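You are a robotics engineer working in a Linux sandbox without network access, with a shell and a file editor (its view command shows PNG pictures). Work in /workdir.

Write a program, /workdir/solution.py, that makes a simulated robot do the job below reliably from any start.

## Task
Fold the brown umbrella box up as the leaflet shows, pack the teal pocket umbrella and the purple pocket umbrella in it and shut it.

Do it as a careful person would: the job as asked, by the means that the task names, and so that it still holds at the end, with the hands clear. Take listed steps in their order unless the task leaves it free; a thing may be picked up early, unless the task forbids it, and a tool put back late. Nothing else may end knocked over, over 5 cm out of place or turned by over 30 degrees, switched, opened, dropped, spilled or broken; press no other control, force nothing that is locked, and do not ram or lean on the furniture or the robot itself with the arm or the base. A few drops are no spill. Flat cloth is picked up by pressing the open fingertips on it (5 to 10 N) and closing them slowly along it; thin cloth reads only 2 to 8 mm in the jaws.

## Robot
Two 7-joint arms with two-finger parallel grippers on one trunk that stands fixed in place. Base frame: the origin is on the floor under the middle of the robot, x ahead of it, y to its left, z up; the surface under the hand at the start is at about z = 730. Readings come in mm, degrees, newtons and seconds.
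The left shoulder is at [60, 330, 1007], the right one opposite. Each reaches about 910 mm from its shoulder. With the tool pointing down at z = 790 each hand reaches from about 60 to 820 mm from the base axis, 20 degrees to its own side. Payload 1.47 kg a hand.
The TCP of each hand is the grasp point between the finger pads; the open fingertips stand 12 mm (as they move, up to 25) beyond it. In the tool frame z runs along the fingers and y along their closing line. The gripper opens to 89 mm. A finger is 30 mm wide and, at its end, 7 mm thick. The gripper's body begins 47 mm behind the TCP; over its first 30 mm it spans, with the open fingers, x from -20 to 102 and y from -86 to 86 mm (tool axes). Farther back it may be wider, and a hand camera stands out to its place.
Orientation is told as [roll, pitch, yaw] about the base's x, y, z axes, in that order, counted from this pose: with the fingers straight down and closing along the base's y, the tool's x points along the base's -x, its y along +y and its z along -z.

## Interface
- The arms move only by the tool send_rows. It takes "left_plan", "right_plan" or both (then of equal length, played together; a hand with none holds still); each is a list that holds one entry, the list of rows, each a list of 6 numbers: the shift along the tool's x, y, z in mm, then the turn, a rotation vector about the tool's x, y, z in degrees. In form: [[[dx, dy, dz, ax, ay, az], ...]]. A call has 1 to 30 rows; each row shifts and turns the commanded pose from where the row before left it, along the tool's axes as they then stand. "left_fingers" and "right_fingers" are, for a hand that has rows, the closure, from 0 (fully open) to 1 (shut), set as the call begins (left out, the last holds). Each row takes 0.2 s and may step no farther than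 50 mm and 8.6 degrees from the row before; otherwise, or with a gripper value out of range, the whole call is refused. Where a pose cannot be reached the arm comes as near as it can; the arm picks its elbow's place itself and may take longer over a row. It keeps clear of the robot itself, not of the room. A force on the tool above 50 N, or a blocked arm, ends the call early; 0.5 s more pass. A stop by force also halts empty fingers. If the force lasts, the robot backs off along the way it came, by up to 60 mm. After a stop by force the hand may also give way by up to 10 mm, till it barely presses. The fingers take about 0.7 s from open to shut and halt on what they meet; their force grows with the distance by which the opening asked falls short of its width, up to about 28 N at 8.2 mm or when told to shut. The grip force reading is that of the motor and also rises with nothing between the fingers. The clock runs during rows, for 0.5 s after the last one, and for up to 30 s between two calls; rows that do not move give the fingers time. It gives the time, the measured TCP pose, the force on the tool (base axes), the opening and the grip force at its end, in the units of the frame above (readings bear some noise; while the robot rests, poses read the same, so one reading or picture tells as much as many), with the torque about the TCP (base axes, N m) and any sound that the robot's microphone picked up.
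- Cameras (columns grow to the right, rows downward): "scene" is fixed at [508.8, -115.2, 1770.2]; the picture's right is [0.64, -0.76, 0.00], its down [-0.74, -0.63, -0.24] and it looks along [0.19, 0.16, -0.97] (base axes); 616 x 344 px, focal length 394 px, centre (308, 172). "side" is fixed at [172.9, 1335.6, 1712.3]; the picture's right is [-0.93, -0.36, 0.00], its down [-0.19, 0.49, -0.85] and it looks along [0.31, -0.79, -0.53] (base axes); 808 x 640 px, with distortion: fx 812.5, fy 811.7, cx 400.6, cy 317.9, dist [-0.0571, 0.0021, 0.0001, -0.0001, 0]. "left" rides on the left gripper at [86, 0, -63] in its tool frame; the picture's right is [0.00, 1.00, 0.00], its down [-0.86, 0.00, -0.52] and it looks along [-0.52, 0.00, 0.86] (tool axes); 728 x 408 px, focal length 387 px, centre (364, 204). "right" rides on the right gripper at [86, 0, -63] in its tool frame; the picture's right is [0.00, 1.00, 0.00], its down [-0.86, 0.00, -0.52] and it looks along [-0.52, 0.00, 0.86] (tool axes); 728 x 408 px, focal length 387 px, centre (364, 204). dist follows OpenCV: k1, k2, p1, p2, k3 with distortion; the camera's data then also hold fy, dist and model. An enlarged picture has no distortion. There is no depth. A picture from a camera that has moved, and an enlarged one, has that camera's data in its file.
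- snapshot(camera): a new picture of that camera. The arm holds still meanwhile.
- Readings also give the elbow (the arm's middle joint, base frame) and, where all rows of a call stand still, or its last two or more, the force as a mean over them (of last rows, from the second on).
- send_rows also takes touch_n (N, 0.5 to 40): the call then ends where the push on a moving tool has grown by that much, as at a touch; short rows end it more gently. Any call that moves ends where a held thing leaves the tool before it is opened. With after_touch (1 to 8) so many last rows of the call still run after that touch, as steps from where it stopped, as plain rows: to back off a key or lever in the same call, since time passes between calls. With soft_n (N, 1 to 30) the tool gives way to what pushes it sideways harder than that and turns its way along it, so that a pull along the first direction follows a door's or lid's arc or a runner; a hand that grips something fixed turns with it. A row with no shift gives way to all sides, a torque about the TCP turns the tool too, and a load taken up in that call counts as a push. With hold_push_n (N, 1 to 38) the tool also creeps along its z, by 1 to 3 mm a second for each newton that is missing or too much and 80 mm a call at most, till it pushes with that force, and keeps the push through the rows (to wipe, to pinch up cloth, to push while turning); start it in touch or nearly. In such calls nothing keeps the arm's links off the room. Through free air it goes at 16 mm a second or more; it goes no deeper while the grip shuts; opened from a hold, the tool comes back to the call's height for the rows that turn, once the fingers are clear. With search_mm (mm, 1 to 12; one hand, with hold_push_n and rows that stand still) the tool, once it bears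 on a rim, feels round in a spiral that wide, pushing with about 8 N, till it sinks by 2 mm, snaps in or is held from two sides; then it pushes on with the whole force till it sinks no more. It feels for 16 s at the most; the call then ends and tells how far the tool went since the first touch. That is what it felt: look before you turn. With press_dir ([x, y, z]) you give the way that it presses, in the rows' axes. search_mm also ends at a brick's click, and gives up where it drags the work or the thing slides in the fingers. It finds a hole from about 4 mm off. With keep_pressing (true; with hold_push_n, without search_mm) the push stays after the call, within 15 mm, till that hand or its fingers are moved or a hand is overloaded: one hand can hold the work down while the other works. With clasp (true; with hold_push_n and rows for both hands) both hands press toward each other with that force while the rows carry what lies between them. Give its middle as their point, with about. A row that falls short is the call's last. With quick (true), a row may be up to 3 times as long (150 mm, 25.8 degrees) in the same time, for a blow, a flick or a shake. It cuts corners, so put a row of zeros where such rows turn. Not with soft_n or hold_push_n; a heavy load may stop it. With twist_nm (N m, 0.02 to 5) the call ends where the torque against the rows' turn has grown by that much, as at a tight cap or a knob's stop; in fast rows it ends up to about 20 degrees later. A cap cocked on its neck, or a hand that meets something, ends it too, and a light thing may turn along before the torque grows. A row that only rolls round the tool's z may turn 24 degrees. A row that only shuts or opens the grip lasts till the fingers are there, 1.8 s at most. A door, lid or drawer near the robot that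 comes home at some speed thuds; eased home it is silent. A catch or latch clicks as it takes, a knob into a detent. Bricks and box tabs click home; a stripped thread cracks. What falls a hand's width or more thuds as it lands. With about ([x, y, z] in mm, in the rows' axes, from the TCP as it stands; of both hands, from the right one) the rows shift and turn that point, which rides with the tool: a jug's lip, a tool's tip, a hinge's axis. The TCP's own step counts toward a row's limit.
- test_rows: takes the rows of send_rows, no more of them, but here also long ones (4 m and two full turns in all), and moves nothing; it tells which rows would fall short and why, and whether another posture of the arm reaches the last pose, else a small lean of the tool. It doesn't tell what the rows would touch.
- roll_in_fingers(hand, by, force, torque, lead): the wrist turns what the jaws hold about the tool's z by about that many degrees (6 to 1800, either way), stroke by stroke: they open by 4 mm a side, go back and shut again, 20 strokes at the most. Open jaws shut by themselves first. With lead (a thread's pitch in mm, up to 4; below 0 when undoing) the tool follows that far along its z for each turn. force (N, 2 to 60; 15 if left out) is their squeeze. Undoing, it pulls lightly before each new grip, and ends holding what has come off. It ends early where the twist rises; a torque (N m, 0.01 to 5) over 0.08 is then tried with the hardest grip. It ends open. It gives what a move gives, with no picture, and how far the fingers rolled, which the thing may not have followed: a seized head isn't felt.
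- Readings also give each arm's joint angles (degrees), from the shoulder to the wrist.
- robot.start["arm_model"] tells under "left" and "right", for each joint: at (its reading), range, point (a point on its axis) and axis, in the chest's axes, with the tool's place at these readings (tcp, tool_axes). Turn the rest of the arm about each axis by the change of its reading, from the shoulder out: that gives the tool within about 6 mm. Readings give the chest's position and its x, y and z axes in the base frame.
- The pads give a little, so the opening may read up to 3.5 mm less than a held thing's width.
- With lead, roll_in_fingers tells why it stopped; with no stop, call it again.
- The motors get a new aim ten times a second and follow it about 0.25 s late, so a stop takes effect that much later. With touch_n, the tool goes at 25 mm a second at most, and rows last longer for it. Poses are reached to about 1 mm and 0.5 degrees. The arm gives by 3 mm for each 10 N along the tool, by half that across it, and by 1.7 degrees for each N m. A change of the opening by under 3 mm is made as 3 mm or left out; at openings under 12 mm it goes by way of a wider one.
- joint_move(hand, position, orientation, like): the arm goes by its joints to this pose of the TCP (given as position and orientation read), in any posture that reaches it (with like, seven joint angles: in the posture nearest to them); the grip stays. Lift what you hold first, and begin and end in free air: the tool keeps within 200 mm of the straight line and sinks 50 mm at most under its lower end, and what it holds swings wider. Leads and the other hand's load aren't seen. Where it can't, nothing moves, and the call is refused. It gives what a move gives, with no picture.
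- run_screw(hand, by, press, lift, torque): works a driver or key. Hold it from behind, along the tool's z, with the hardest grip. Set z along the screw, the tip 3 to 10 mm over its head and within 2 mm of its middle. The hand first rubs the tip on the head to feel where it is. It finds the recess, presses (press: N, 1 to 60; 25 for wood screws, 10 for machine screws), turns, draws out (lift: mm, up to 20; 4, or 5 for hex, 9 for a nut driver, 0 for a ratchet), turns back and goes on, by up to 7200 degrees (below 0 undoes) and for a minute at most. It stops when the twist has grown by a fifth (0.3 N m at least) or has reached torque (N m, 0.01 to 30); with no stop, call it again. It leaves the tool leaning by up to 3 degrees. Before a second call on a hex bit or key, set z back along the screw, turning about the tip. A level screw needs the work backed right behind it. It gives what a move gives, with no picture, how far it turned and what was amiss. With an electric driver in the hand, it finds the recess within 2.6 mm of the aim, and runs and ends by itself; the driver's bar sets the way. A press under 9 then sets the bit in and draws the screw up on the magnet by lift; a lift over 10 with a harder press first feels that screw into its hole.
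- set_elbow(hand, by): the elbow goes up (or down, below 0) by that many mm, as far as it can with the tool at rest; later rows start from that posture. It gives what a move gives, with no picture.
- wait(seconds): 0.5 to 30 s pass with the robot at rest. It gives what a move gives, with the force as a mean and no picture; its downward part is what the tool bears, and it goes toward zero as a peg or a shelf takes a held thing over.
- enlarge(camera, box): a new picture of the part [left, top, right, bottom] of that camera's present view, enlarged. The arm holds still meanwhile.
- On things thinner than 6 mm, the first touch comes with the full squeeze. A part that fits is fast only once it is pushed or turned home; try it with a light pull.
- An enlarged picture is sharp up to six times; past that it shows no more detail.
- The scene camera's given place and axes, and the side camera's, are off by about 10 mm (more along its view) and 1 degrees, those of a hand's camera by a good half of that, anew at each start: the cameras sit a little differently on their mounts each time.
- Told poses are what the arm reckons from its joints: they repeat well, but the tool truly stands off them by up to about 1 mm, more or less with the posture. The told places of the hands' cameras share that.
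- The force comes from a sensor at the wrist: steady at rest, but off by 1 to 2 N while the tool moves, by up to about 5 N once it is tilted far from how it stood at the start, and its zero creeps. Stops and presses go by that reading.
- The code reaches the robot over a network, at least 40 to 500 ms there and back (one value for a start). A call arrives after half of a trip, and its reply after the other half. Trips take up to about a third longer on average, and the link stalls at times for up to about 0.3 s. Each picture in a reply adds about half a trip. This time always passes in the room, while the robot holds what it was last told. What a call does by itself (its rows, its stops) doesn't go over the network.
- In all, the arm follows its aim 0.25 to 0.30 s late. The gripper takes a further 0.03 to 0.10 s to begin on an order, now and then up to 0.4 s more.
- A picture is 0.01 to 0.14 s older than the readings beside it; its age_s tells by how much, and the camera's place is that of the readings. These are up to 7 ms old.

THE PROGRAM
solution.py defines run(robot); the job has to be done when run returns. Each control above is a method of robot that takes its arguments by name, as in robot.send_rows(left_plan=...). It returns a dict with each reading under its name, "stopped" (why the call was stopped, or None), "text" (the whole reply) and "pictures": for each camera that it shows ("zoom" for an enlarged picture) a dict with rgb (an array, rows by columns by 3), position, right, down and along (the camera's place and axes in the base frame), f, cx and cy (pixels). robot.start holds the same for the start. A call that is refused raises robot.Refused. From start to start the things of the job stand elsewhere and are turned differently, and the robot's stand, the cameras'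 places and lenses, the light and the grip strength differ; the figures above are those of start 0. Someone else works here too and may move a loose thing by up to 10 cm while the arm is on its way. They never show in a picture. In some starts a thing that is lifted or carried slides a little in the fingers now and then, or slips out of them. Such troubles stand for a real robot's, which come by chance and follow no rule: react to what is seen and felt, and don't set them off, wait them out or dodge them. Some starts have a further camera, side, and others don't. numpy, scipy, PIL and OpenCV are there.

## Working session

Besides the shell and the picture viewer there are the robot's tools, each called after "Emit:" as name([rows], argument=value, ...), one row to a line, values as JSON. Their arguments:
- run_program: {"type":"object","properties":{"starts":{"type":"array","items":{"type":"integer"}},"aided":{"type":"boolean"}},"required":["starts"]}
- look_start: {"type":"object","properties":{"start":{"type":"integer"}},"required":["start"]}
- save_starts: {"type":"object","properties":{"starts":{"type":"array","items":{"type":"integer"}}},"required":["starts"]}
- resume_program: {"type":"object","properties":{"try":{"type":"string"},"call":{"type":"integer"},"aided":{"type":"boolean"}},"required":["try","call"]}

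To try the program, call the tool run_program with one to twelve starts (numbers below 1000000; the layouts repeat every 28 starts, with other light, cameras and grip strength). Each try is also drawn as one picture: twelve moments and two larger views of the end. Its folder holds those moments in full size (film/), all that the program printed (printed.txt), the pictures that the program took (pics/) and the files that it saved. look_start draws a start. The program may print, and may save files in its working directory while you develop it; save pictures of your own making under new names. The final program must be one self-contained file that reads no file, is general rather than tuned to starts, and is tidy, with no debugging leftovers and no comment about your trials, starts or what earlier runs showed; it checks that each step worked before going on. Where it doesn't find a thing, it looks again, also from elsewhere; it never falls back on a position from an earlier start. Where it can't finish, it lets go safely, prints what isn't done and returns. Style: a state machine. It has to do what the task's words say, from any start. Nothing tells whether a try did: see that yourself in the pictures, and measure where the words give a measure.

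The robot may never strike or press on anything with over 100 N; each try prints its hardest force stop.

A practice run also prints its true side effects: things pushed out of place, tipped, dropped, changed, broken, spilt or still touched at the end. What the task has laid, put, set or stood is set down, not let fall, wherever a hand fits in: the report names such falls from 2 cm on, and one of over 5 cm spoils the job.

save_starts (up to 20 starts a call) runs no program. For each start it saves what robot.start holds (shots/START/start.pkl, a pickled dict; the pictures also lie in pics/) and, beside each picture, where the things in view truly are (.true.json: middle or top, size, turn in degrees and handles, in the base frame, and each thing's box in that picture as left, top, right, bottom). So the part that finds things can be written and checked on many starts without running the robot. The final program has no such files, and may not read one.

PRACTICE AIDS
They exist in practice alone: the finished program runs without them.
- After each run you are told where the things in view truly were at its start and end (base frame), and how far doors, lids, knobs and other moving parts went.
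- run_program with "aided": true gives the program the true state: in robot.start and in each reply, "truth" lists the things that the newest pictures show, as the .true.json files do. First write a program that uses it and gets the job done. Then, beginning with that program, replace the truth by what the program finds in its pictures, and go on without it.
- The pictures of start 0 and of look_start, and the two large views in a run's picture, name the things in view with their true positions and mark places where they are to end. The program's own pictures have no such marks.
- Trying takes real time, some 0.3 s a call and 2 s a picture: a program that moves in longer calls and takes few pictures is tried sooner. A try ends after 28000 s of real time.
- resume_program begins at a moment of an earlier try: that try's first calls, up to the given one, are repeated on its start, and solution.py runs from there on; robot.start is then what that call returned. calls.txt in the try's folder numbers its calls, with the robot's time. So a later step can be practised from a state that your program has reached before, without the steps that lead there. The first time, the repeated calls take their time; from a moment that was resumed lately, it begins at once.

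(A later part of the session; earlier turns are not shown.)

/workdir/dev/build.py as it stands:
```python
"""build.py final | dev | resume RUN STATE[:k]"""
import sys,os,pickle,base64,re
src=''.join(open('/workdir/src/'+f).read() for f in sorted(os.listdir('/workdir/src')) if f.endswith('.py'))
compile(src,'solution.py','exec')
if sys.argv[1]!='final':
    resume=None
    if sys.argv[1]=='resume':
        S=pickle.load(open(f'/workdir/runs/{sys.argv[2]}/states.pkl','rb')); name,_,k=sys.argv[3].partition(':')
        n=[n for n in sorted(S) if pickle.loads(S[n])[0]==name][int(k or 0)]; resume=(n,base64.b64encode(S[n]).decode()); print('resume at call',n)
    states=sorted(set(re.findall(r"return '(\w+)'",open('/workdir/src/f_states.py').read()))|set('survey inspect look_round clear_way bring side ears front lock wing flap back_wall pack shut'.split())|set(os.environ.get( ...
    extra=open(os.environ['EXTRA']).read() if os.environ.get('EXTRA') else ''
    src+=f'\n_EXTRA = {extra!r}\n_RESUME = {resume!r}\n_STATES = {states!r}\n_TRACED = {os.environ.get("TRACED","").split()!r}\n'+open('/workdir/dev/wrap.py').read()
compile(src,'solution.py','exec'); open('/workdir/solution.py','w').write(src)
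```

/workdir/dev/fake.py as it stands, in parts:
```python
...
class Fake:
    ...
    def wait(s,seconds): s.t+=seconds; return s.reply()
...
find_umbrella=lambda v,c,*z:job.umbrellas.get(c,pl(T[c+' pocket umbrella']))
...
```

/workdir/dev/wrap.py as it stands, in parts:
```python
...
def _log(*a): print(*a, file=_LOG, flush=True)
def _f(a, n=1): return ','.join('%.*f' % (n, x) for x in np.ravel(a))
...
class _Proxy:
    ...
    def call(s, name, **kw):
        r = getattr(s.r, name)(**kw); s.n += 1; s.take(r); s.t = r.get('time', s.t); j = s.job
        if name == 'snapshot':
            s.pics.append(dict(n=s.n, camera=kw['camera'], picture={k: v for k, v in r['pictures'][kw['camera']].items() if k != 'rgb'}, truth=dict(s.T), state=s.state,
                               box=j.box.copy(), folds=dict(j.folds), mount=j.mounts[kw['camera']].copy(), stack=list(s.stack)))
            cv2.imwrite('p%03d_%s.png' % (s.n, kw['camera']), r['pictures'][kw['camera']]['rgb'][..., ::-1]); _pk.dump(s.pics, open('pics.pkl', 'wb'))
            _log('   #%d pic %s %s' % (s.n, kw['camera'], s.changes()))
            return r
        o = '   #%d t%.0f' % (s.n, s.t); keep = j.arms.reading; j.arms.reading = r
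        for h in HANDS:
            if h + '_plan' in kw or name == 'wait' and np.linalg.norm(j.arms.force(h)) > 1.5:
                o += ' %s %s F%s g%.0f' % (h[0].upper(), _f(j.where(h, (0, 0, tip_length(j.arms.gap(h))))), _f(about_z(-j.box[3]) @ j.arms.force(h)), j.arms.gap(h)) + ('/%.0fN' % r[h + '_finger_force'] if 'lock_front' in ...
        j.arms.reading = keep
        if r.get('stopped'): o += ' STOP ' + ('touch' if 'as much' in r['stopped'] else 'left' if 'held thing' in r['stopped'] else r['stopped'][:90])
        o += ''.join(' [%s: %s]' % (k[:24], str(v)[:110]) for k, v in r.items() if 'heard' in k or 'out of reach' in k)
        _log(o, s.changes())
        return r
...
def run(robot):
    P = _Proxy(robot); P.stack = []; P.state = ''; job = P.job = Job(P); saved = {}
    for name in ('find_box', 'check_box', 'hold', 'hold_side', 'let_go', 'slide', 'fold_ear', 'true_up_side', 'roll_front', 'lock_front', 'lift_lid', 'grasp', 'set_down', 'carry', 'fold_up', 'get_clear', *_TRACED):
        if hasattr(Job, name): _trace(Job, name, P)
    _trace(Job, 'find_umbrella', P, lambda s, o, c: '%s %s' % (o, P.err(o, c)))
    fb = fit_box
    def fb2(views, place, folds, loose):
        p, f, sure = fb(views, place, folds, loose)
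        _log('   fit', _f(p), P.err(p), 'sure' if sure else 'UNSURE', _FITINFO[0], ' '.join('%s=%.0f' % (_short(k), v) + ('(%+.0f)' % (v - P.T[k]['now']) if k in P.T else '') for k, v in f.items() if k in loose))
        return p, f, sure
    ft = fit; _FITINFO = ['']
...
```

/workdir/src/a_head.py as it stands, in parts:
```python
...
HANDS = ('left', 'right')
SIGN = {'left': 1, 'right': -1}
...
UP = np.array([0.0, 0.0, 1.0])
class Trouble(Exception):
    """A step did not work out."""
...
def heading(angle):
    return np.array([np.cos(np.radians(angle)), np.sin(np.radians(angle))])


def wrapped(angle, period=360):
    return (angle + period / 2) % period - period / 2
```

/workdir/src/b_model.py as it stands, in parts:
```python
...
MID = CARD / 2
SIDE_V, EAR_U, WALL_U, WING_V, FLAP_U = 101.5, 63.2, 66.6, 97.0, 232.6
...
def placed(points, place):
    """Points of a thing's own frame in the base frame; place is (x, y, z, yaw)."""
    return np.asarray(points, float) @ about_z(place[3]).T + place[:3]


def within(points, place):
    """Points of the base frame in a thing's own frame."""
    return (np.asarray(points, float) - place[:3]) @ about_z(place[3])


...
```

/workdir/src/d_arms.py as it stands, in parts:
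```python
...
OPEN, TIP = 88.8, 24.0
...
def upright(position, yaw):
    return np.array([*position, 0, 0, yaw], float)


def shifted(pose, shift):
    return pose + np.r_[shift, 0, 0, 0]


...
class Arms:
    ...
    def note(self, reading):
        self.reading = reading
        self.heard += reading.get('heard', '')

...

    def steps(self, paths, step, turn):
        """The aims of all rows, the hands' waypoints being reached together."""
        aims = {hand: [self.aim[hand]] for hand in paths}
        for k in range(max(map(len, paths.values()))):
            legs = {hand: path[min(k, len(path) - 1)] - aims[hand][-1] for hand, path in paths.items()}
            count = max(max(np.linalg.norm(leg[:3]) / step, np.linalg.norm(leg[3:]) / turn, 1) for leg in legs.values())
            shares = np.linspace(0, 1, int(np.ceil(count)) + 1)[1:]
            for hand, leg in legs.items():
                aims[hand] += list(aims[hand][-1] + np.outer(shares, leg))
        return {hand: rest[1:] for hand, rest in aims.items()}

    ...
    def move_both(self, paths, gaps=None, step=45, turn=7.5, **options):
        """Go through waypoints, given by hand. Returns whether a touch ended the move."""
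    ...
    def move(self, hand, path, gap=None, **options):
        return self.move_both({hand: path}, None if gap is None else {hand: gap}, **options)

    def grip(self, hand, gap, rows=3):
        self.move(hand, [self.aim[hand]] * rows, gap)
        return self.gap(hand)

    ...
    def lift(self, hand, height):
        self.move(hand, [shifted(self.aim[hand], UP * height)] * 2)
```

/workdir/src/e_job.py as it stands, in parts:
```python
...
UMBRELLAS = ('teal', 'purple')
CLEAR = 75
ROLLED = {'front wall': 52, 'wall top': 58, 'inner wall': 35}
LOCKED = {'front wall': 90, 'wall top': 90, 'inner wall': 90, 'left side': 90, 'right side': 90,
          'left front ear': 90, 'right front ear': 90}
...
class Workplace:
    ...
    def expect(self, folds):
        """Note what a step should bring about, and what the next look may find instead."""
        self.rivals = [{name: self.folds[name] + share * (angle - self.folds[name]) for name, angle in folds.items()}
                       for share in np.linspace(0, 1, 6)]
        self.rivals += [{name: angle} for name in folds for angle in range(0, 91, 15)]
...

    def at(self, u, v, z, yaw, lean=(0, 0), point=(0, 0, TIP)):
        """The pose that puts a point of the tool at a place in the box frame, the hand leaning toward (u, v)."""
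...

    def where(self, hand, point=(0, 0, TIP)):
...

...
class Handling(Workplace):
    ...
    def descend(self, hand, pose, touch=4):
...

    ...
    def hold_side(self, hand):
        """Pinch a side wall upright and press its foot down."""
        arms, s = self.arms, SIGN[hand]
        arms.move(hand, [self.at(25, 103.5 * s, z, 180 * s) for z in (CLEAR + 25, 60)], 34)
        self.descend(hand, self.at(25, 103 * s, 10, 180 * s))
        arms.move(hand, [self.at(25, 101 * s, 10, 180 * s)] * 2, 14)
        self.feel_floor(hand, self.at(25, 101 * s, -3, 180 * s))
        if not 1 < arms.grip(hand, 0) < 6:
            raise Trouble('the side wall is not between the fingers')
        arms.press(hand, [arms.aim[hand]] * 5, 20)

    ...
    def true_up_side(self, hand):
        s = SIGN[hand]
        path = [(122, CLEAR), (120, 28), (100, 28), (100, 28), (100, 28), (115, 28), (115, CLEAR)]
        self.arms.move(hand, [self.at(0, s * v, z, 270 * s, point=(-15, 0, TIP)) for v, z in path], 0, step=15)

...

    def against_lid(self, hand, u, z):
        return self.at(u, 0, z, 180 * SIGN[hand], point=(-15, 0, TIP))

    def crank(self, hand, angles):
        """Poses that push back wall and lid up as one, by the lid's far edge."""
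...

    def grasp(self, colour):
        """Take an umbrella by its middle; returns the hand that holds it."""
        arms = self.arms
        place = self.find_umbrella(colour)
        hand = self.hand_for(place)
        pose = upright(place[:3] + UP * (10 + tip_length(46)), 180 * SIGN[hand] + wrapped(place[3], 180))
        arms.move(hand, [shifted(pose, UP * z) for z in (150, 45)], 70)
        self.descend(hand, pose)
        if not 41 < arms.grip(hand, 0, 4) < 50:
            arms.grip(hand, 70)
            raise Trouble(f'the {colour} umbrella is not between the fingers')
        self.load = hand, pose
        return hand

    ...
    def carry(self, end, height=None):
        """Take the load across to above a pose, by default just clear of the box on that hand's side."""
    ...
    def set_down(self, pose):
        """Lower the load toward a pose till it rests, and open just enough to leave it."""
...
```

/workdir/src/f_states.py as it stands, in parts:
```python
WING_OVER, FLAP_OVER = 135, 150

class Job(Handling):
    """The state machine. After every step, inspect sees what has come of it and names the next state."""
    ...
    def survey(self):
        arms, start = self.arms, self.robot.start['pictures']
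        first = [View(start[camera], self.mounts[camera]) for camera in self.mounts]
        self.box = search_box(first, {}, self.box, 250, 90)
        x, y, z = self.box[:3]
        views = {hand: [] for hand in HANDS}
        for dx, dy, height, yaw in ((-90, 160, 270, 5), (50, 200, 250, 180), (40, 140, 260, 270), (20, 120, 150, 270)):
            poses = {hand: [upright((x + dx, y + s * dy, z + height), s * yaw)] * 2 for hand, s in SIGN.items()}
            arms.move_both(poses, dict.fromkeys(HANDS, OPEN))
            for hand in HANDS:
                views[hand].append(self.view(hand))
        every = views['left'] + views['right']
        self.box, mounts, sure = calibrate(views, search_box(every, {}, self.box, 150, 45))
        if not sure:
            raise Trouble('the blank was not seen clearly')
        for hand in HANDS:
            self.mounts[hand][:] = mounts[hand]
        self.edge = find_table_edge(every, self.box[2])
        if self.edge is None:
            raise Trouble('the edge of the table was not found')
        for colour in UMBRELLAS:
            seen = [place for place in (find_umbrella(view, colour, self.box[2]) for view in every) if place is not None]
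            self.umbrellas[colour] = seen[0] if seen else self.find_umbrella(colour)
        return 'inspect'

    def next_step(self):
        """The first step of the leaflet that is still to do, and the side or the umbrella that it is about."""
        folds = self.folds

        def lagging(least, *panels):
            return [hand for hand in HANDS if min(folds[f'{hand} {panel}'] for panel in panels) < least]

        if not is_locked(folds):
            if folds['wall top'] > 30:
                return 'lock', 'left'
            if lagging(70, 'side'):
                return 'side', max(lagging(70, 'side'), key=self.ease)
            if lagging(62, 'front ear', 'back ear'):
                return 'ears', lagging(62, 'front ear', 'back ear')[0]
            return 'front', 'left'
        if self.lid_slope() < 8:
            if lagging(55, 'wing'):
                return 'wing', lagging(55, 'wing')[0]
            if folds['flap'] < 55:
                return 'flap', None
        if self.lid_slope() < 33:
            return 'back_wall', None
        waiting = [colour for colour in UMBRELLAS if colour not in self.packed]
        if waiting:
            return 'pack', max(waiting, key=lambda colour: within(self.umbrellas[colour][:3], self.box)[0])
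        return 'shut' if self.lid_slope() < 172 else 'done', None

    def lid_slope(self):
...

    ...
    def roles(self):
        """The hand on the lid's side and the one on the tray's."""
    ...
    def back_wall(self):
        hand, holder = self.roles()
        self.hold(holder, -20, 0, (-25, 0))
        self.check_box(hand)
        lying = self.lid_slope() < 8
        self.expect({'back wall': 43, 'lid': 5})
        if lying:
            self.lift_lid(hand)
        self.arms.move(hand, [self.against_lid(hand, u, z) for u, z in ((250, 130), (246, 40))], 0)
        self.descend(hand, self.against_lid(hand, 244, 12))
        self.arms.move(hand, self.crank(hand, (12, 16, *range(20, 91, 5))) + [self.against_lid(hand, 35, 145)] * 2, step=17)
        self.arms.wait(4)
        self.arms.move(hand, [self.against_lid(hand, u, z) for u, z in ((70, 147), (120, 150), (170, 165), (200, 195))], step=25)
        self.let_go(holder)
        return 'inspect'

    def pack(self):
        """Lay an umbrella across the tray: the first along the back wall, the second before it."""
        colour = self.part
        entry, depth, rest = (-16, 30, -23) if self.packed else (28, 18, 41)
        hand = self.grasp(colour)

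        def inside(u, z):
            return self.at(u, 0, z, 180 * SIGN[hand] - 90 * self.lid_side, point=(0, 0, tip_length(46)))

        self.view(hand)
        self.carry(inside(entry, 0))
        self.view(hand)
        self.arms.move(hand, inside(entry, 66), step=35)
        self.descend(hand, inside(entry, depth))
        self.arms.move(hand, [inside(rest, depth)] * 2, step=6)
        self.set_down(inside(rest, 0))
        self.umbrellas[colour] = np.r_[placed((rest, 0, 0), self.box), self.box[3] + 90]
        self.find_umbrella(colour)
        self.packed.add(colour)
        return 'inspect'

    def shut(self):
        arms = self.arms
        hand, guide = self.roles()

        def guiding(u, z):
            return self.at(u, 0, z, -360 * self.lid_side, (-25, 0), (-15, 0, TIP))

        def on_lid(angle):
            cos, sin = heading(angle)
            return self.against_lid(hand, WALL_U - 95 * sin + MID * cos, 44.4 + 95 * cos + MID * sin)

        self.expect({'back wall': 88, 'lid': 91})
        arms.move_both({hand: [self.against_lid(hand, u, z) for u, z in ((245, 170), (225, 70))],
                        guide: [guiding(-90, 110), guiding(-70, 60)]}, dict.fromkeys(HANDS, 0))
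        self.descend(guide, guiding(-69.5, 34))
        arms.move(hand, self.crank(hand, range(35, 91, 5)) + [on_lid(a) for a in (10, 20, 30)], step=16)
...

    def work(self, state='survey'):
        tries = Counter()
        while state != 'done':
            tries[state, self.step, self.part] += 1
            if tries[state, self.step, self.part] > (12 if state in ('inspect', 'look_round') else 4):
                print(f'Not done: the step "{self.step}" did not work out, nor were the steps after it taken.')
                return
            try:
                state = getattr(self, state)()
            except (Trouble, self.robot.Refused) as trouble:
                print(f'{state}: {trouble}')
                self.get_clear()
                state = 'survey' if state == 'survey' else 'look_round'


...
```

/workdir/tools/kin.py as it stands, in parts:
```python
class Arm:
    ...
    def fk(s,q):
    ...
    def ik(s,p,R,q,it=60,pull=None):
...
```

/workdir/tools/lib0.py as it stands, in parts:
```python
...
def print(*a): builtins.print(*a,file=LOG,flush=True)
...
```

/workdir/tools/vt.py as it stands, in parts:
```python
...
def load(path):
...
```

View /workdir/runs/033_start9/film.png

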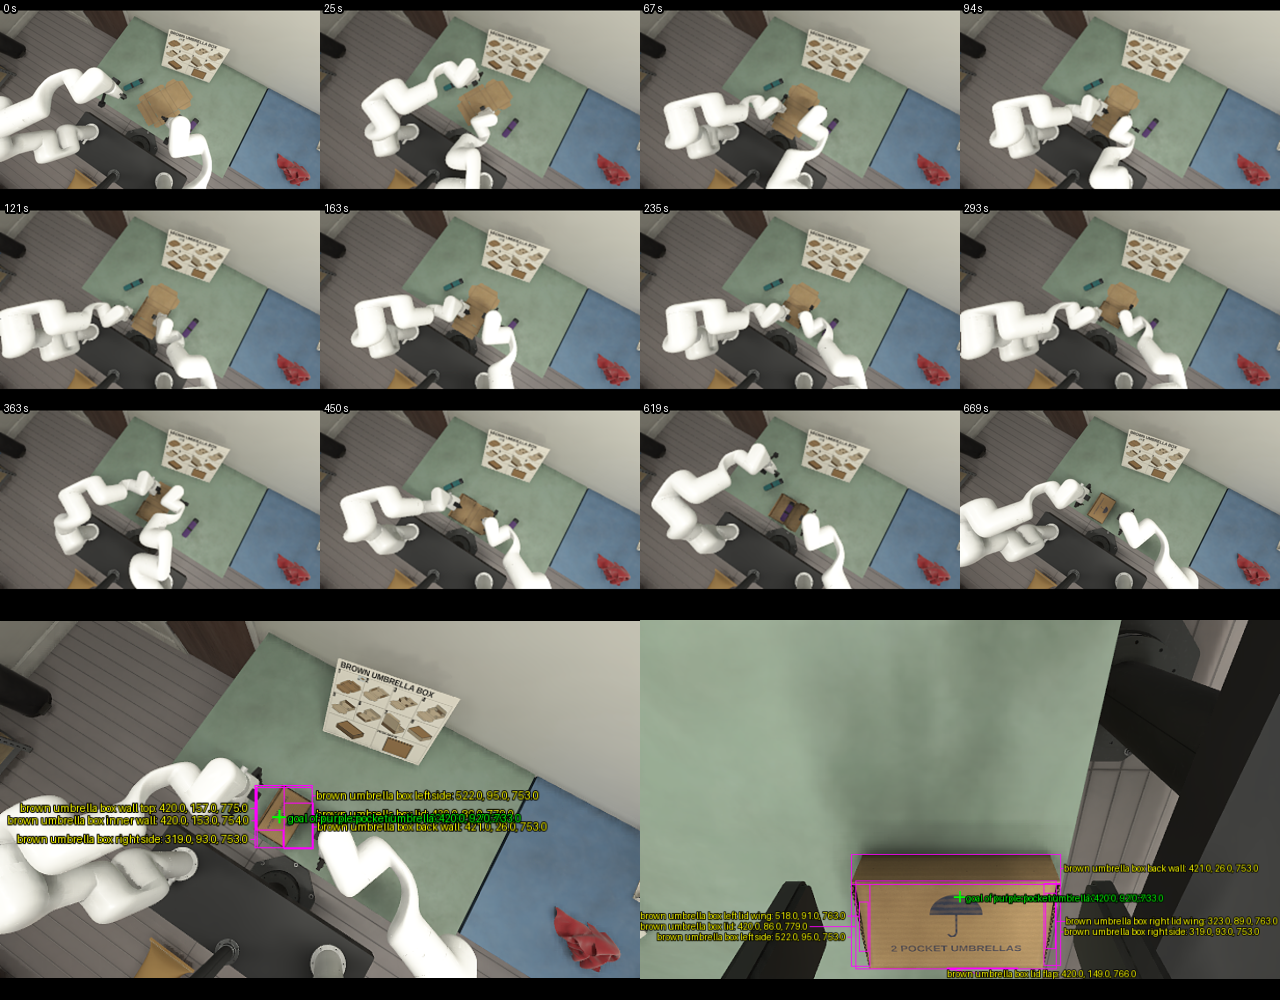

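```bash
cd /workdir; cat > /tmp/k.py <<'E'
import pickle,numpy as np
from scipy.spatial.transform import Rotation as Rot
np.set_printoptions(suppress=True,precision=0,linewidth=200)
exec(open('tools/kin.py').read())
for n in range(0,28,2):
    s=pickle.load(open(f'shots/{n}/start.pkl','rb')); print(n,np.array(s['left_joint angles']),np.array(s['right_joint angles']),np.array(s['right_elbow']),np.array(s['left_elbow']))
s=pickle.load(open('shots/9/start.pkl','rb'))
A=Arm(s['arm_model']['right'],np.array([0,0,1007.]))
for q0 in ([101,-33,-66,130,-32,68,141],[174,-57,-104,100,-58,73,174]):
    q=np.radians(q0); p,R,P,_=A.fk(q); print('pose',p)
    A.lim[:]=[-9,9]
    for k in range(60):
        x,Q,P,Ax=A.fk(q)
        if k%4==0: print(np.degrees(q),P[3])
        J=np.vstack([np.cross(Ax,x-P).T/300,Ax.T]); n=np.linalg.svd(J)[2][-1]
        if k==0: prev=n*np.sign(n[1])
        n*=np.sign(n@prev); prev=n
        q,_=A.ik(p,R,q+n*0.07)
E
python3 /tmp/k.py
```

```text
0 [  38.  -17.  -15.  127.   -5.   70. -154.] [  83.  -17.  -51.  118.  -14.   73. -142.] [  94. -388. 1297.] [  39.  364. 1302.]
2 [  41.   -8.  -12.  111.   -2.   78. -150.] [  80.  -32.  -47.  121.  -23.   83. -139.] [  76. -462. 1273.] [  73.  333. 1304.]
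4 [ 121.  -43.  -89.  103.  -43.   82. -139.] [  89.  -48.  -55.  125.  -37.   88. -133.] [ 101. -526. 1227.] [ 208.  472. 1223.]
6 [  39.  -19.  -16.  124.   -5.   74. -155.] [  83.  -21.  -52.  124.  -17.   70. -141.] [  93. -407. 1293.] [  30.  372. 1300.]
8 [  36.  -26.  -16.  127.   -8.   78. -157.] [  53.   -9.  -24.  121.   -4.   67. -150.] [  78. -342. 1304.] [   1.  392. 1292.]
10 [  84.  -34.  -62.  124.  -31.   76. -145.] [  26.   -4.    4.  119.    0.   65. -150.] [  87. -313. 1303.] [  90.  478. 1264.]
12 [  39.  -17.  -15.  121.   -4.   75. -154.] [  94.  -30.  -65.  121.  -28.   74. -140.] [ 116. -451. 1273.] [  41.  363. 1302.]
14 [ -31.   23.   47.   95.  -18.   70. -160.] [ -31.   23.   50.   94.  -19.   71. -157.] [ 207. -371. 1263.] [ 207.  374. 1262.]
16 [  40.  -14.  -14.  115.   -3.   79. -153.] [  82.  -27.  -50.  124.  -21.   76. -139.] [  85. -436. 1284.] [  51.  353. 1304.]
18 [  41.   -7.  -12.  119.   -2.   68. -150.] [  70.  -33.  -52.  129.  -27.   74. -149.] [  55. -469. 1270.] [  77.  329. 1304.]
20 [  40.  -12.  -13.  122.   -3.   70. -152.] [  75.  -28.  -63.  122.  -26.   74. -157.] [  75. -456. 1276.] [  61.  345. 1304.]
22 [  39.  -18.  -15.  122.   -5.   76. -154.] [  79.  -36.  -47.  126.  -26.   81. -138.] [  70. -476. 1266.] [  36.  367. 1301.]
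24 [  76.  -24.  -52.  121.  -20.   75. -149.] [  55.  -11.  -26.  114.   -5.   75. -149.] [  75. -349. 1304.] [  78.  426. 1288.]
26 [  96.  -25.  -71.  118.  -25.   72. -145.] [  81.  -32.  -48.  123.  -24.   81. -138.] [  78. -463. 1273.] [ 121.  433. 1280.]
pose [ 424. -153.  952.]
[101. -33. -66. 130. -32.  68. 141.] [ 134. -460. 1264.]
[ 93. -26. -61. 131. -24.  64. 135.] [ 111. -431. 1282.]
[ 84. -20. -53. 131. -18.  62. 129.] [  94. -405. 1293.]
[ 73. -16. -44. 132. -13.  61. 125.] [  81. -385. 1299.]
[ 62. -14. -34. 132.  -9.  60. 122.] [  72. -369. 1302.]
[ 51. -13. -24. 132.  -5.  60. 119.] [  65. -357. 1303.]
[ 39. -12. -13. 132.  -3.  60. 117.] [  60. -345. 1304.]
[ 28. -12.  -2. 132.   0.  60. 115.] [  54. -335. 1305.]
[ 17. -12.   9. 132.   3.  60. 113.] [  50. -325. 1304.]
[  5. -12.  19. 132.   5.  60. 111.] [  45. -314. 1304.]
[ -6. -13.  30. 132.   8.  60. 108.] [  39. -301. 1303.]
[-17. -15.  40. 132.  12.  61. 105.] [  33. -286. 1300.]
[-28. -18.  50. 131.  17.  62. 101.] [  25. -266. 1296.]
[-38. -23.  58. 131.  23.  64.  96.] [  17. -239. 1287.]
[-47. -30.  64. 130.  30.  67.  91.] [   8. -205. 1272.]
pose [418. 102. 847.]
[ 174.  -57. -104.  100.  -58.   73.  174.] [ 317. -306. 1156.]
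[ 177.  -49. -112.  101.  -50.   67.  170.] [ 296. -294. 1184.]
[ 181.  -42. -120.  102.  -41.   62.  166.] [ 275. -279. 1207.]
[ 187.  -36. -129.  103.  -33.   58.  161.] [ 253. -264. 1224.]
[ 195.  -32. -138.  103.  -25.   55.  156.] [ 233. -249. 1235.]
[ 203.  -29. -149.  104.  -18.   53.  151.] [ 215. -235. 1243.]
[ 212.  -27. -159.  104.  -11.   52.  147.] [ 198. -222. 1247.]
[ 221.  -25. -170.  104.   -5.   51.  143.] [ 183. -210. 1250.]
[ 231.  -25. -181.  104.    1.   51.  139.] [ 169. -198. 1250.]
[ 240.  -25. -191.  104.    6.   51.  135.] [ 154. -185. 1250.]
[ 250.  -27. -202.  104.   13.   52.  131.] [ 139. -173. 1247.]
[ 259.  -29. -212.  104.   19.   53.  127.] [ 123. -159. 1242.]
[ 267.  -32. -223.  103.   26.   55.  122.] [ 106. -143. 1234.]
[ 274.  -37. -232.  102.   34.   58.  117.] [  88. -126. 1222.]
[ 280.  -43. -241.  102.   42.   62.  113.] [  69. -108. 1205.]
```

```bash
cd /workdir; cp -r src /tmp/src_v1; python3 - <<'E'
import re
def sub(f,a,b):
    s=open(f).read(); assert s.count(a)==1,(f,a,s.count(a)); open(f,'w').write(s.replace(a,b))
D,E,F='src/d_arms.py','src/e_job.py','src/f_states.py'
sub(D,'''    def steps(self, paths, step, turn):''','''    def raise_elbows(self):
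        """An elbow that has swung aside brings shoulder and wrist to their ends."""
        for hand in HANDS:
            if abs(self.reading[hand + '_joint angles'][2]) > 35:
                self.note(self.robot.set_elbow(hand=hand, by=150))

    def steps(self, paths, step, turn):''')
sub(E,'''dict.fromkeys(HANDS, OPEN))

    def view(''','''dict.fromkeys(HANDS, OPEN))
        self.arms.raise_elbows()

    def view(''')
sub(F,'''        x, y, z = self.box[:3]
''','''        x, y, z = self.box[:3]
        arms.raise_elbows()
''')
sub(E,'''        arms, s = self.arms, SIGN[hand]

        def pose(angle, z=7):
            cos, sin = heading(angle)
            return self.at(WALL_U + 166 * cos - (z - MID) * sin, 0, MID + 166 * sin + (z - MID) * cos, 90 * s, (-angle, 0))

        arms.move(hand, [pose(0, CLEAR + 15), pose(0, 48)], 30)
''','''        arms, flap = self.arms, self.folds['flap']

        def pose(angle, along=17):
            u, z = (FLAP_U - WALL_U) * heading(angle) + along * heading(angle + flap)
            return self.at(WALL_U + u, 0, MID + z, 90 * SIGN[hand], (90 - flap - angle, 0))

        arms.move(hand, [pose(0, 110), pose(0, 50)], 30)
''')
sub(F,"((250, 130), (246, 40))], 0)\n        self.descend(hand, self.against_lid(hand, 244, 12))","((262, 130), (260, 40))], 0)\n        self.descend(hand, self.against_lid(hand, 258, 12))")
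sub(E,'''    def against_lid(self, hand, u, z):
        return self.at(u, 0, z, 180 * SIGN[hand], point=(-15, 0, TIP))
''','''    def against_lid(self, hand, u, z, lean=0):
        return self.at(u, 0, z, 180 * SIGN[hand], (lean, 0), CORNER)

    def on_lid(self, hand, angle, radius=95, lean=0):
        """The pose that bears on the lid at an angle, the back wall being upright."""
        cos, sin = heading(angle)
        return self.against_lid(hand, WALL_U - radius * sin + MID * cos, 44.4 + radius * cos + MID * sin, lean)
''')
sub(E,"point=(-15, 0, TIP)) for v, z in path]","point=CORNER) for v, z in path]")
sub(E,"CLEAR = 75\n","CLEAR = 75\nCORNER = (-15, 0, TIP)\n")
sub(E,'''        arms.move(hand, [shifted(pose, UP * z) for z in (150, 45)], 70)
        self.descend(hand, pose)
        if not 41 < arms.grip(hand, 0, 4) < 50:
            arms.grip(hand, 70)
''','''        gap = 53 if (np.abs(within(place[:3], self.box)[:2]) < (WALL_U, SIDE_V)).all() else 70
        arms.move(hand, [shifted(pose, UP * z) for z in (150, 45)], gap)
        self.descend(hand, pose)
        if not 41 < arms.grip(hand, 0, 4) < 50:
            arms.grip(hand, gap)
''')
s=open(F).read()
a=s.index("        self.view(hand)\n        self.carry(inside"); b=s.index("    def work(")
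s=s[:a]+'''        self.carry(inside(entry, 0))
        self.arms.move(hand, inside(entry, 66), step=35)
        self.descend(hand, inside(entry, depth))
        self.arms.move(hand, [inside(rest, depth)] * 2, step=6)
        self.set_down(inside(rest, 0))
        self.umbrellas[colour] = np.r_[placed((rest, 0, 0), self.box), self.box[3] + 90]
        self.packed = {other for other in self.packed | {colour} if self.lies_well(self.find_umbrella(other))}
        return 'inspect'

    def lies_well(self, umbrella):
        """Whether an umbrella lies across the tray and leaves room for the wings at both ends."""
        u, v, _ = within(umbrella[:3], self.box)
        return -45 < u < 50 and abs(v) < 8 and abs(wrapped(umbrella[3] - self.box[3] - 90, 180)) < 8

    def shut(self):
        """One hand brings the lid down; the other backs the front wall and then tucks the flap in behind it."""
        hand, guide = self.roles()
        slope = self.lid_slope()
        self.expect({'back wall': 88, 'lid': 91})
        if slope < 160:
            self.lower_lid(hand, guide, slope)
            self.tuck_flap(hand, guide)
        self.press_lid(hand)
        return 'inspect'

'''+s[b:]
s=s.replace("WING_OVER, FLAP_OVER = 135, 150","WING_OVER, FLAP_OVER = 142, 108").replace("lagging(55, 'wing')","lagging(76, 'wing')").replace("folds['flap'] < 55","folds['flap'] < 50")
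open(F,'w').write(s)
sub(E,'''    def grasp(self, colour):''','''    def guiding(self, u, z):
        return self.at(u, 0, z, -360 * self.lid_side, (-25, 0), CORNER)

    def feel_front(self, guide):
        """Take the box's place from the finger that its front wall rests against."""
        self.box = self.box + np.r_[(self.where(guide, CORNER)[0] + WALL_U + MID) * heading(self.box[3]), 0, 0]

    def lower_lid(self, hand, guide, slope):
        """Bring the back wall upright and the lid down till its wings are inside.

        A lid that leans over the tray already would set its wings down behind the ears: there the wall goes first.
        """
        arms, upright_first = self.arms, slope > 90
        behind = ((190, 190, 0), (130, 60, 15)) if upright_first else ((245, 170, 0), (225, 70, 0))
        arms.move_both({hand: [self.against_lid(hand, *spot) for spot in behind],
                        guide: [self.guiding(-95, 110), self.guiding(-78, 60)]}, dict.fromkeys(HANDS, 0))
        self.descend(guide, self.guiding(-77, 34))
        arms.move(guide, [self.guiding(-65, 34)] * 3, step=4)
        self.feel_front(guide)
        if upright_first:
            path = [self.against_lid(hand, u, z, 15) for u, z in ((110, 30), (66, 32), (66, 46))]
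            path += [self.on_lid(hand, *spot) for spot in ((58, 12, 15), (61, 30, 10), (65, 60, 5))]
        else:
            path = self.crank(hand, range(35, 91, 5)) + [self.on_lid(hand, angle) for angle in range(10, 61, 10)]
        if arms.move(hand, path + [self.on_lid(hand, 68)] * 2, step=16, touch_n=14):
            raise Trouble('the wings did not go in')
        self.feel_front(guide)

    def tuck_flap(self, hand, guide):
        self.arms.move(guide, [self.guiding(*spot) for spot in ((-76, 36), (-76, 62), (-54, 62), (-54, 62))], step=8)
        self.arms.move_both({hand: [self.on_lid(hand, angle) for angle in (72, 75, 79, 79)],
                             guide: [self.guiding(-54, z) for z in (62, 60, 57, 57)]}, step=4)
        self.arms.move(guide, [self.guiding(-70, 60), self.guiding(-100, 75)], step=15)

    def press_lid(self, hand):
        arms = self.arms
        if self.where(hand)[2] > 100:
            arms.move(hand, [shifted(self.on_lid(hand, 70), UP * z) for z in (90, 10)], 0)
        arms.move(hand, [self.on_lid(hand, angle) for angle in (83, 87, 90, 92, 94)], step=4, touch_n=8)
        arms.wait(5)
        arms.move(hand, shifted(arms.aim[hand], UP * 10), step=3)
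        arms.lift(hand, 100)
        arms.wait(10)

    def grasp(self, colour):''')
sub('dev/wrap.py',"'fold_up', 'get_clear',","'fold_up', 'get_clear', 'lower_lid', 'tuck_flap', 'press_lid',")
sub('dev/wrap.py',"        j.arms.reading = keep\n","        j.arms.reading = keep\n        if name == 'set_elbow' or max(np.abs(r[h + '_joint angles'])[[0, 6]].max() for h in HANDS) > 168: o += ' %s J %s | %s' % (name, *(_f(r[h + '_joint angles'], 0) for h in HANDS))\n")
E
cat > dev/x_variants.py <<'E'
_k=int(P.T['box']['centre'][0]+P.T['box']['centre'][1]*3)
globals()['FLAP_OVER']=(100,108,116)[_k%3]
globals()['_SAB']=[_k%4==0]
_log('VARIANT',FLAP_OVER,_SAB)
def _sab(f):
    def g(self,*a):
        if _SAB[0]:
            _SAB[0]=False; self.arms.wait(8); raise Trouble('sabotage')
        return f(self,*a)
    return g
Job.tuck_flap=_sab(Job.tuck_flap)
def _long(f):
    def g(self,*a):
        f(self,*a); self.arms.wait(30)
    return g
Job.press_lid=_long(Job.press_lid)
E
cat dev/fake.py | head -40; python3 dev/build.py final; python3 dev/fake.py 3 | tail -5; EXTRA=dev/x_variants.py python3 dev/build.py dev
```

```text
"""Kinematic dry run: catches typos and row-limit violations; vision is stubbed."""
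exec(open('/workdir/tools/vt.py').read())
import inspect
class Fake:
    class Refused(Exception): pass
    def __init__(s):
        s.P={'left':(np.array([424.,186,1010]),DOWN.copy()),'right':(np.array([441.,-141,1021]),DOWN.copy())}; s.g={h:88.8 for h in HANDS}; s.w={h:0. for h in HANDS}; s.t=0; s.n=0; s.pics=0
        s.start=s.reply(); s.start['pictures']={k:None for k in('left','right','scene')}
    def reply(s,stopped=None):
        r={'stopped':stopped,'time':s.t,'heard':'click, click'}
        for h,(p,R) in s.P.items():
            r[h+'_position']=list(p); r[h+'_orientation']=list(Rotation.from_matrix(R@DOWN).as_euler('xyz',degrees=True)); r[h+'_ft_force']=[0,3.,12.]; r[h+'_finger_gap']=s.g[h]; r[h+'_torque']=[0,0,0]; r[h+'_joint angles']=[0]*6+[SIGN[h]*s.w[h]-mid_winding(h,p)]
        return r
    def send_rows(s,**k):
        s.n+=1; names=[f.function for f in inspect.stack()]
        for h in HANDS:
            if h+'_fingers' in k:
                s.g[h]=(1-k[h+'_fingers'])*88.8
                if s.g[h]==0 and 'grip' in names: s.g[h]=45.6 if 'grasp' in names else 9.8 if 'bring' in names and is_locked(job.folds) or 'lock_front' in names else 2.7
        L=[len(k[h+'_plan'][0]) for h in HANDS if h+'_plan' in k]; assert len(set(L))==1 and 1<=L[0]<=30,L
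        for i in range(L[0]):
            s.t+=.2
            for h in HANDS:
                if h+'_plan' in k:
                    row=np.array(k[h+'_plan'][0][i]); assert np.linalg.norm(row[:3])<=50 and np.linalg.norm(row[3:])<=8.6,row
                    p,R=s.P[h]; s.P[h]=(p+R@row[:3],R@turned(row[3:])); s.w[h]+=(R@row[3:])[2]
                    if k.get('touch_n') and 'descend' not in names and (s.P[h][0]+s.P[h][1]@[0,0,24])[2]<(741 if 'set_down' in names else 735): s.t+=.5; return s.reply(f"stopped in row {i+1}: the commanded pose now lies on the row's line")
        s.t+=.6; return s.reply()
    def wait(s,seconds): s.t+=seconds; return s.reply()
    def snapshot(s,camera): s.pics+=1; return {'pictures':{camera:None}}
i=int(sys.argv[1]); T={}
for f in glob.glob(f'/workdir/shots/{i}/pics/*.true.json'):
    for t in json.load(open(f))['things']: T[t['name']]=t
pl=lambda t:np.array([*t['centre'][:2],730,t['yaw']+90.]); B=pl(T['brown umbrella box'])
View=lambda *a:None
search_box=lambda v,f,a,*r:B if not any(f.values()) else a
calibrate=lambda v,p:(B,{h:np.zeros(10) for h in HANDS},True)
fit_box=lambda v,p,f,l:(p,f,True)
better_folds=lambda *a:None
find_table_edge=lambda *a:np.array([B[0]-180,0.])
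3 t 535 calls 231 pics 57  -1 [] {}
```

Emit:
run_program(starts=[100,101,102,103,104,105,106,107,108,109,110,111], aided=true)

```text
start 100: the program ran to its end; ended at 637 s after 302 calls; force stops 0; side effects: none; picture: runs/034_start100/film.png
truly, at the start (base frame, mm): brown umbrella box middle [590.0, 1.0, 731.0], turned -82.0 degrees; teal pocket umbrella middle [595.0, 270.0, 744.0], turned -98.0 degrees; brown umbrella box inside top [592.0, 1.0, 733.0], turned -82.0 degrees; purple pocket umbrella middle [587.0, -264.0, 744.0], turned -108.0 degrees; brown umbrella box right front ear middle [519.0, -134.0, 731.0], turned to -0.0 degrees (shut 90.0, open 0.0); brown umbrella box left front ear middle [483.0, 109.0, 731.0], turned to -0.0 degrees (shut 90.0, open 0.0); brown umbrella box inner wall middle [454.0, -19.0, 731.0], turned to 0.0 degrees (shut 90.0, open 0.0); brown umbrella box left side middle [572.0, 123.0, 731.0], turned to 0.0 degrees (shut 90.0, open 0.0); brown umbrella box wall top middle [478.0, -16.0, 731.0], turned to -0.0 degrees (shut 90.0, open 0.0); brown umbrella box front wall middle [503.0, -12.0, 731.0], turned to -0.0 degrees (shut 90.0, open 0.0); brown umbrella box right side middle [608.0, -121.0, 731.0], turned to 0.0 degrees (shut 90.0, open 0.0); brown umbrella box left back ear middle [659.0, 135.0, 731.0], turned to 0.0 degrees (shut 90.0, open 0.0); brown umbrella box right back ear middle [695.0, -108.0, 731.0], turned to 0.0 degrees (shut 90.0, open 0.0); brown umbrella box back wall middle [677.0, 14.0, 731.0], turned to -0.0 degrees (shut 90.0, open 0.0); brown umbrella box left lid wing middle [746.0, 138.0, 731.0], turned to 0.0 degrees (shut 90.0, open 0.0)
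truly, at the end (base frame, mm): brown umbrella box middle [522.0, -114.0, 731.0], turned 0.0 degrees; teal pocket umbrella middle [521.0, -78.0, 747.0], turned -90.0 degrees; brown umbrella box inside top [522.0, -112.0, 733.0], turned 0.0 degrees; purple pocket umbrella middle [521.0, -133.0, 747.0], turned -90.0 degrees; brown umbrella box wall top middle [522.0, -177.0, 775.0], turned to 85.6 degrees (shut 90.0, open 0.0); brown umbrella box front wall middle [522.0, -180.0, 753.0], turned to 89.3 degrees (shut 90.0, open 0.0); brown umbrella box inner wall middle [522.0, -173.0, 754.0], turned to 93.4 degrees (shut 90.0, open 0.0); brown umbrella box lid flap middle [522.0, -170.0, 751.0], turned to 86.5 degrees (shut 90.0, open 0.0); brown umbrella box lid middle [522.0, -108.0, 771.0], turned to 93.5 degrees (shut 90.0, open 0.0); brown umbrella box left front ear middle [447.0, -177.0, 753.0], turned to 89.5 degrees (shut 90.0, open 0.0); brown umbrella box right front ear middle [596.0, -177.0, 753.0], turned to 89.5 degrees (shut 90.0, open 0.0); brown umbrella box left lid wing middle [424.0, -111.0, 755.0], turned to 87.5 degrees (shut 90.0, open 0.0); brown umbrella box right lid wing middle [619.0, -110.0, 755.0], turned to 87.5 degrees (shut 90.0, open 0.0); brown umbrella box left side middle [420.0, -114.0, 753.0], turned to 89.5 degrees (shut 90.0, open 0.0); brown umbrella box right side middle [623.0, -113.0, 753.0], turned to 89.5 degrees (shut 90.0, open 0.0); brown umbrella box back wall middle [521.0, -47.0, 753.0], turned to 89.6 degrees (shut 90.0, open 0.0)
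truly, parts that move: brown umbrella box right front ear turns from 90 (shut) to 0 (open) degrees: -0 at the start, -17.7 to 134.8 on the way, 89.5 at the end; brown umbrella box left front ear turns from 90 (shut) to 0 (open) degrees: -0 at the start, -17.6 to 135.8 on the way, 89.5 at the end; brown umbrella box inner wall turns from 90 (shut) to 0 (open) degrees: 0 at the start, 0 to 108.8 on the way, 93.4 at the end; brown umbrella box left side turns from 90 (shut) to 0 (open) degrees: 0 at the start, 0 to 142.3 on the way, 89.5 at the end; brown umbrella box wall top turns from 90 (shut) to 0 (open) degrees: -0 at the start, -0 to 97.9 on the way, 85.6 at the end; brown umbrella box front wall turns from 90 (shut) to 0 (open) degrees: -0 at the start, -0 to 90.7 on the way, 89.3 at the end; brown umbrella box right side turns from 90 (shut) to 0 (open) degrees: 0 at the start, 0 to 142.3 on the way, 89.5 at the end; brown umbrella box left back ear turns from 90 (shut) to 0 (open) degrees: 0 at the start, -17.6 to 154.8 on the way, 90 at the end

start 101: the program ran to its end; ended at 711 s after 301 calls; force stops 0; side effects: none; picture: runs/034_start101/film.png
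truly, at the start (base frame, mm): brown umbrella box middle [522.0, 123.0, 731.0], turned -71.0 degrees; teal pocket umbrella middle [593.0, 396.0, 744.0], turned -128.0 degrees; brown umbrella box inside top [524.0, 124.0, 733.0], turned -71.0 degrees; purple pocket umbrella middle [557.0, -176.0, 744.0], turned -114.0 degrees; brown umbrella box right front ear middle [476.0, -22.0, 731.0], turned to -0.0 degrees (shut 90.0, open 0.0); brown umbrella box right side middle [561.0, 7.0, 731.0], turned to 0.0 degrees (shut 90.0, open 0.0); brown umbrella box left front ear middle [397.0, 211.0, 731.0], turned to -0.0 degrees (shut 90.0, open 0.0); brown umbrella box inner wall middle [392.0, 80.0, 731.0], turned to 0.0 degrees (shut 90.0, open 0.0); brown umbrella box wall top middle [415.0, 87.0, 731.0], turned to -0.0 degrees (shut 90.0, open 0.0); brown umbrella box front wall middle [438.0, 95.0, 731.0], turned to -0.0 degrees (shut 90.0, open 0.0); brown umbrella box left side middle [483.0, 240.0, 731.0], turned to 0.0 degrees (shut 90.0, open 0.0); brown umbrella box right back ear middle [644.0, 35.0, 731.0], turned to 0.0 degrees (shut 90.0, open 0.0); brown umbrella box left back ear middle [566.0, 268.0, 731.0], turned to 0.0 degrees (shut 90.0, open 0.0); brown umbrella box back wall middle [606.0, 152.0, 731.0], turned to -0.0 degrees (shut 90.0, open 0.0); brown umbrella box right lid wing middle [723.0, 72.0, 731.0], turned to 0.0 degrees (shut 90.0, open 0.0); brown umbrella box left lid wing middle [651.0, 286.0, 731.0], turned to 0.0 degrees (shut 90.0, open 0.0)
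truly, at the end (base frame, mm): brown umbrella box middle [470.0, -15.0, 731.0], turned -1.0 degrees; teal pocket umbrella middle [470.0, 22.0, 747.0], turned -91.0 degrees; brown umbrella box inside top [470.0, -13.0, 733.0], turned -1.0 degrees; purple pocket umbrella middle [469.0, -33.0, 747.0], turned -91.0 degrees; brown umbrella box wall top middle [469.0, -78.0, 775.0], turned to 87.6 degrees (shut 90.0, open 0.0); brown umbrella box front wall middle [469.0, -81.0, 753.0], turned to 89.3 degrees (shut 90.0, open 0.0); brown umbrella box inner wall middle [469.0, -74.0, 754.0], turned to 91.6 degrees (shut 90.0, open 0.0); brown umbrella box lid flap middle [469.0, -70.0, 751.0], turned to 83.8 degrees (shut 90.0, open 0.0); brown umbrella box lid middle [470.0, -7.0, 772.0], turned to 95.5 degrees (shut 90.0, open 0.0); brown umbrella box left front ear middle [395.0, -77.0, 753.0], turned to 89.5 degrees (shut 90.0, open 0.0); brown umbrella box left lid wing middle [372.0, -8.0, 755.0], turned to 87.5 degrees (shut 90.0, open 0.0); brown umbrella box left side middle [368.0, -14.0, 753.0], turned to 89.7 degrees (shut 90.0, open 0.0); brown umbrella box right lid wing middle [568.0, -10.0, 755.0], turned to 87.5 degrees (shut 90.0, open 0.0); brown umbrella box right side middle [572.0, -16.0, 753.0], turned to 89.7 degrees (shut 90.0, open 0.0); brown umbrella box back wall middle [471.0, 53.0, 753.0], turned to 87.2 degrees (shut 90.0, open 0.0); brown umbrella box left back ear middle [393.0, 50.0, 753.0], turned to 89.5 degrees (shut 90.0, open 0.0)
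truly, parts that move: brown umbrella box right front ear turns from 90 (shut) to 0 (open) degrees: -0 at the start, -18.1 to 134.1 on the way, 89.5 at the end; brown umbrella box right side turns from 90 (shut) to 0 (open) degrees: 0 at the start, 0 to 142.4 on the way, 89.7 at the end; brown umbrella box left front ear turns from 90 (shut) to 0 (open) degrees: -0 at the start, -14.9 to 136.3 on the way, 89.5 at the end; brown umbrella box inner wall turns from 90 (shut) to 0 (open) degrees: 0 at the start, 0 to 108.4 on the way, 91.6 at the end; brown umbrella box wall top turns from 90 (shut) to 0 (open) degrees: -0 at the start, -0 to 97.9 on the way, 87.6 at the end; brown umbrella box front wall turns from 90 (shut) to 0 (open) degrees: -0 at the start, -0 to 90.7 on the way, 89.3 at the end; brown umbrella box left side turns from 90 (shut) to 0 (open) degrees: 0 at the start, 0 to 141.5 on the way, 89.7 at the end; brown umbrella box right back ear turns from 90 (shut) to 0 (open) degrees: 0 at the start, -18.1 to 155.1 on the way, 90.1 at the end

start 102: the program ran to its end; ended at 744 s after 337 calls; force stops 0; side effects: none; picture: runs/034_start102/film.png
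truly, at the start (base frame, mm): brown umbrella box middle [517.0, -100.0, 731.0], turned -115.0 degrees; teal pocket umbrella middle [535.0, 203.0, 744.0], turned -83.0 degrees; brown umbrella box inside top [519.0, -101.0, 733.0], turned -115.0 degrees; purple pocket umbrella middle [488.0, -351.0, 744.0], turned -96.0 degrees; brown umbrella box left front ear middle [487.0, 49.0, 731.0], turned to -0.0 degrees (shut 90.0, open 0.0); brown umbrella box right side middle [465.0, -212.0, 731.0], turned to 0.0 degrees (shut 90.0, open 0.0); brown umbrella box right back ear middle [545.0, -249.0, 731.0], turned to 0.0 degrees (shut 90.0, open 0.0); brown umbrella box left side middle [569.0, 11.0, 731.0], turned to 0.0 degrees (shut 90.0, open 0.0); brown umbrella box right front ear middle [383.0, -174.0, 731.0], turned to -0.0 degrees (shut 90.0, open 0.0); brown umbrella box inner wall middle [392.0, -42.0, 731.0], turned to 0.0 degrees (shut 90.0, open 0.0); brown umbrella box wall top middle [414.0, -53.0, 731.0], turned to -0.0 degrees (shut 90.0, open 0.0); brown umbrella box front wall middle [437.0, -63.0, 731.0], turned to -0.0 degrees (shut 90.0, open 0.0); brown umbrella box right lid wing middle [627.0, -276.0, 731.0], turned to 0.0 degrees (shut 90.0, open 0.0); brown umbrella box back wall middle [597.0, -138.0, 731.0], turned to -0.0 degrees (shut 90.0, open 0.0); brown umbrella box left back ear middle [648.0, -26.0, 731.0], turned to 0.0 degrees (shut 90.0, open 0.0); brown umbrella box lid middle [672.0, -173.0, 731.0], turned to -0.0 degrees (shut 90.0, open 0.0)
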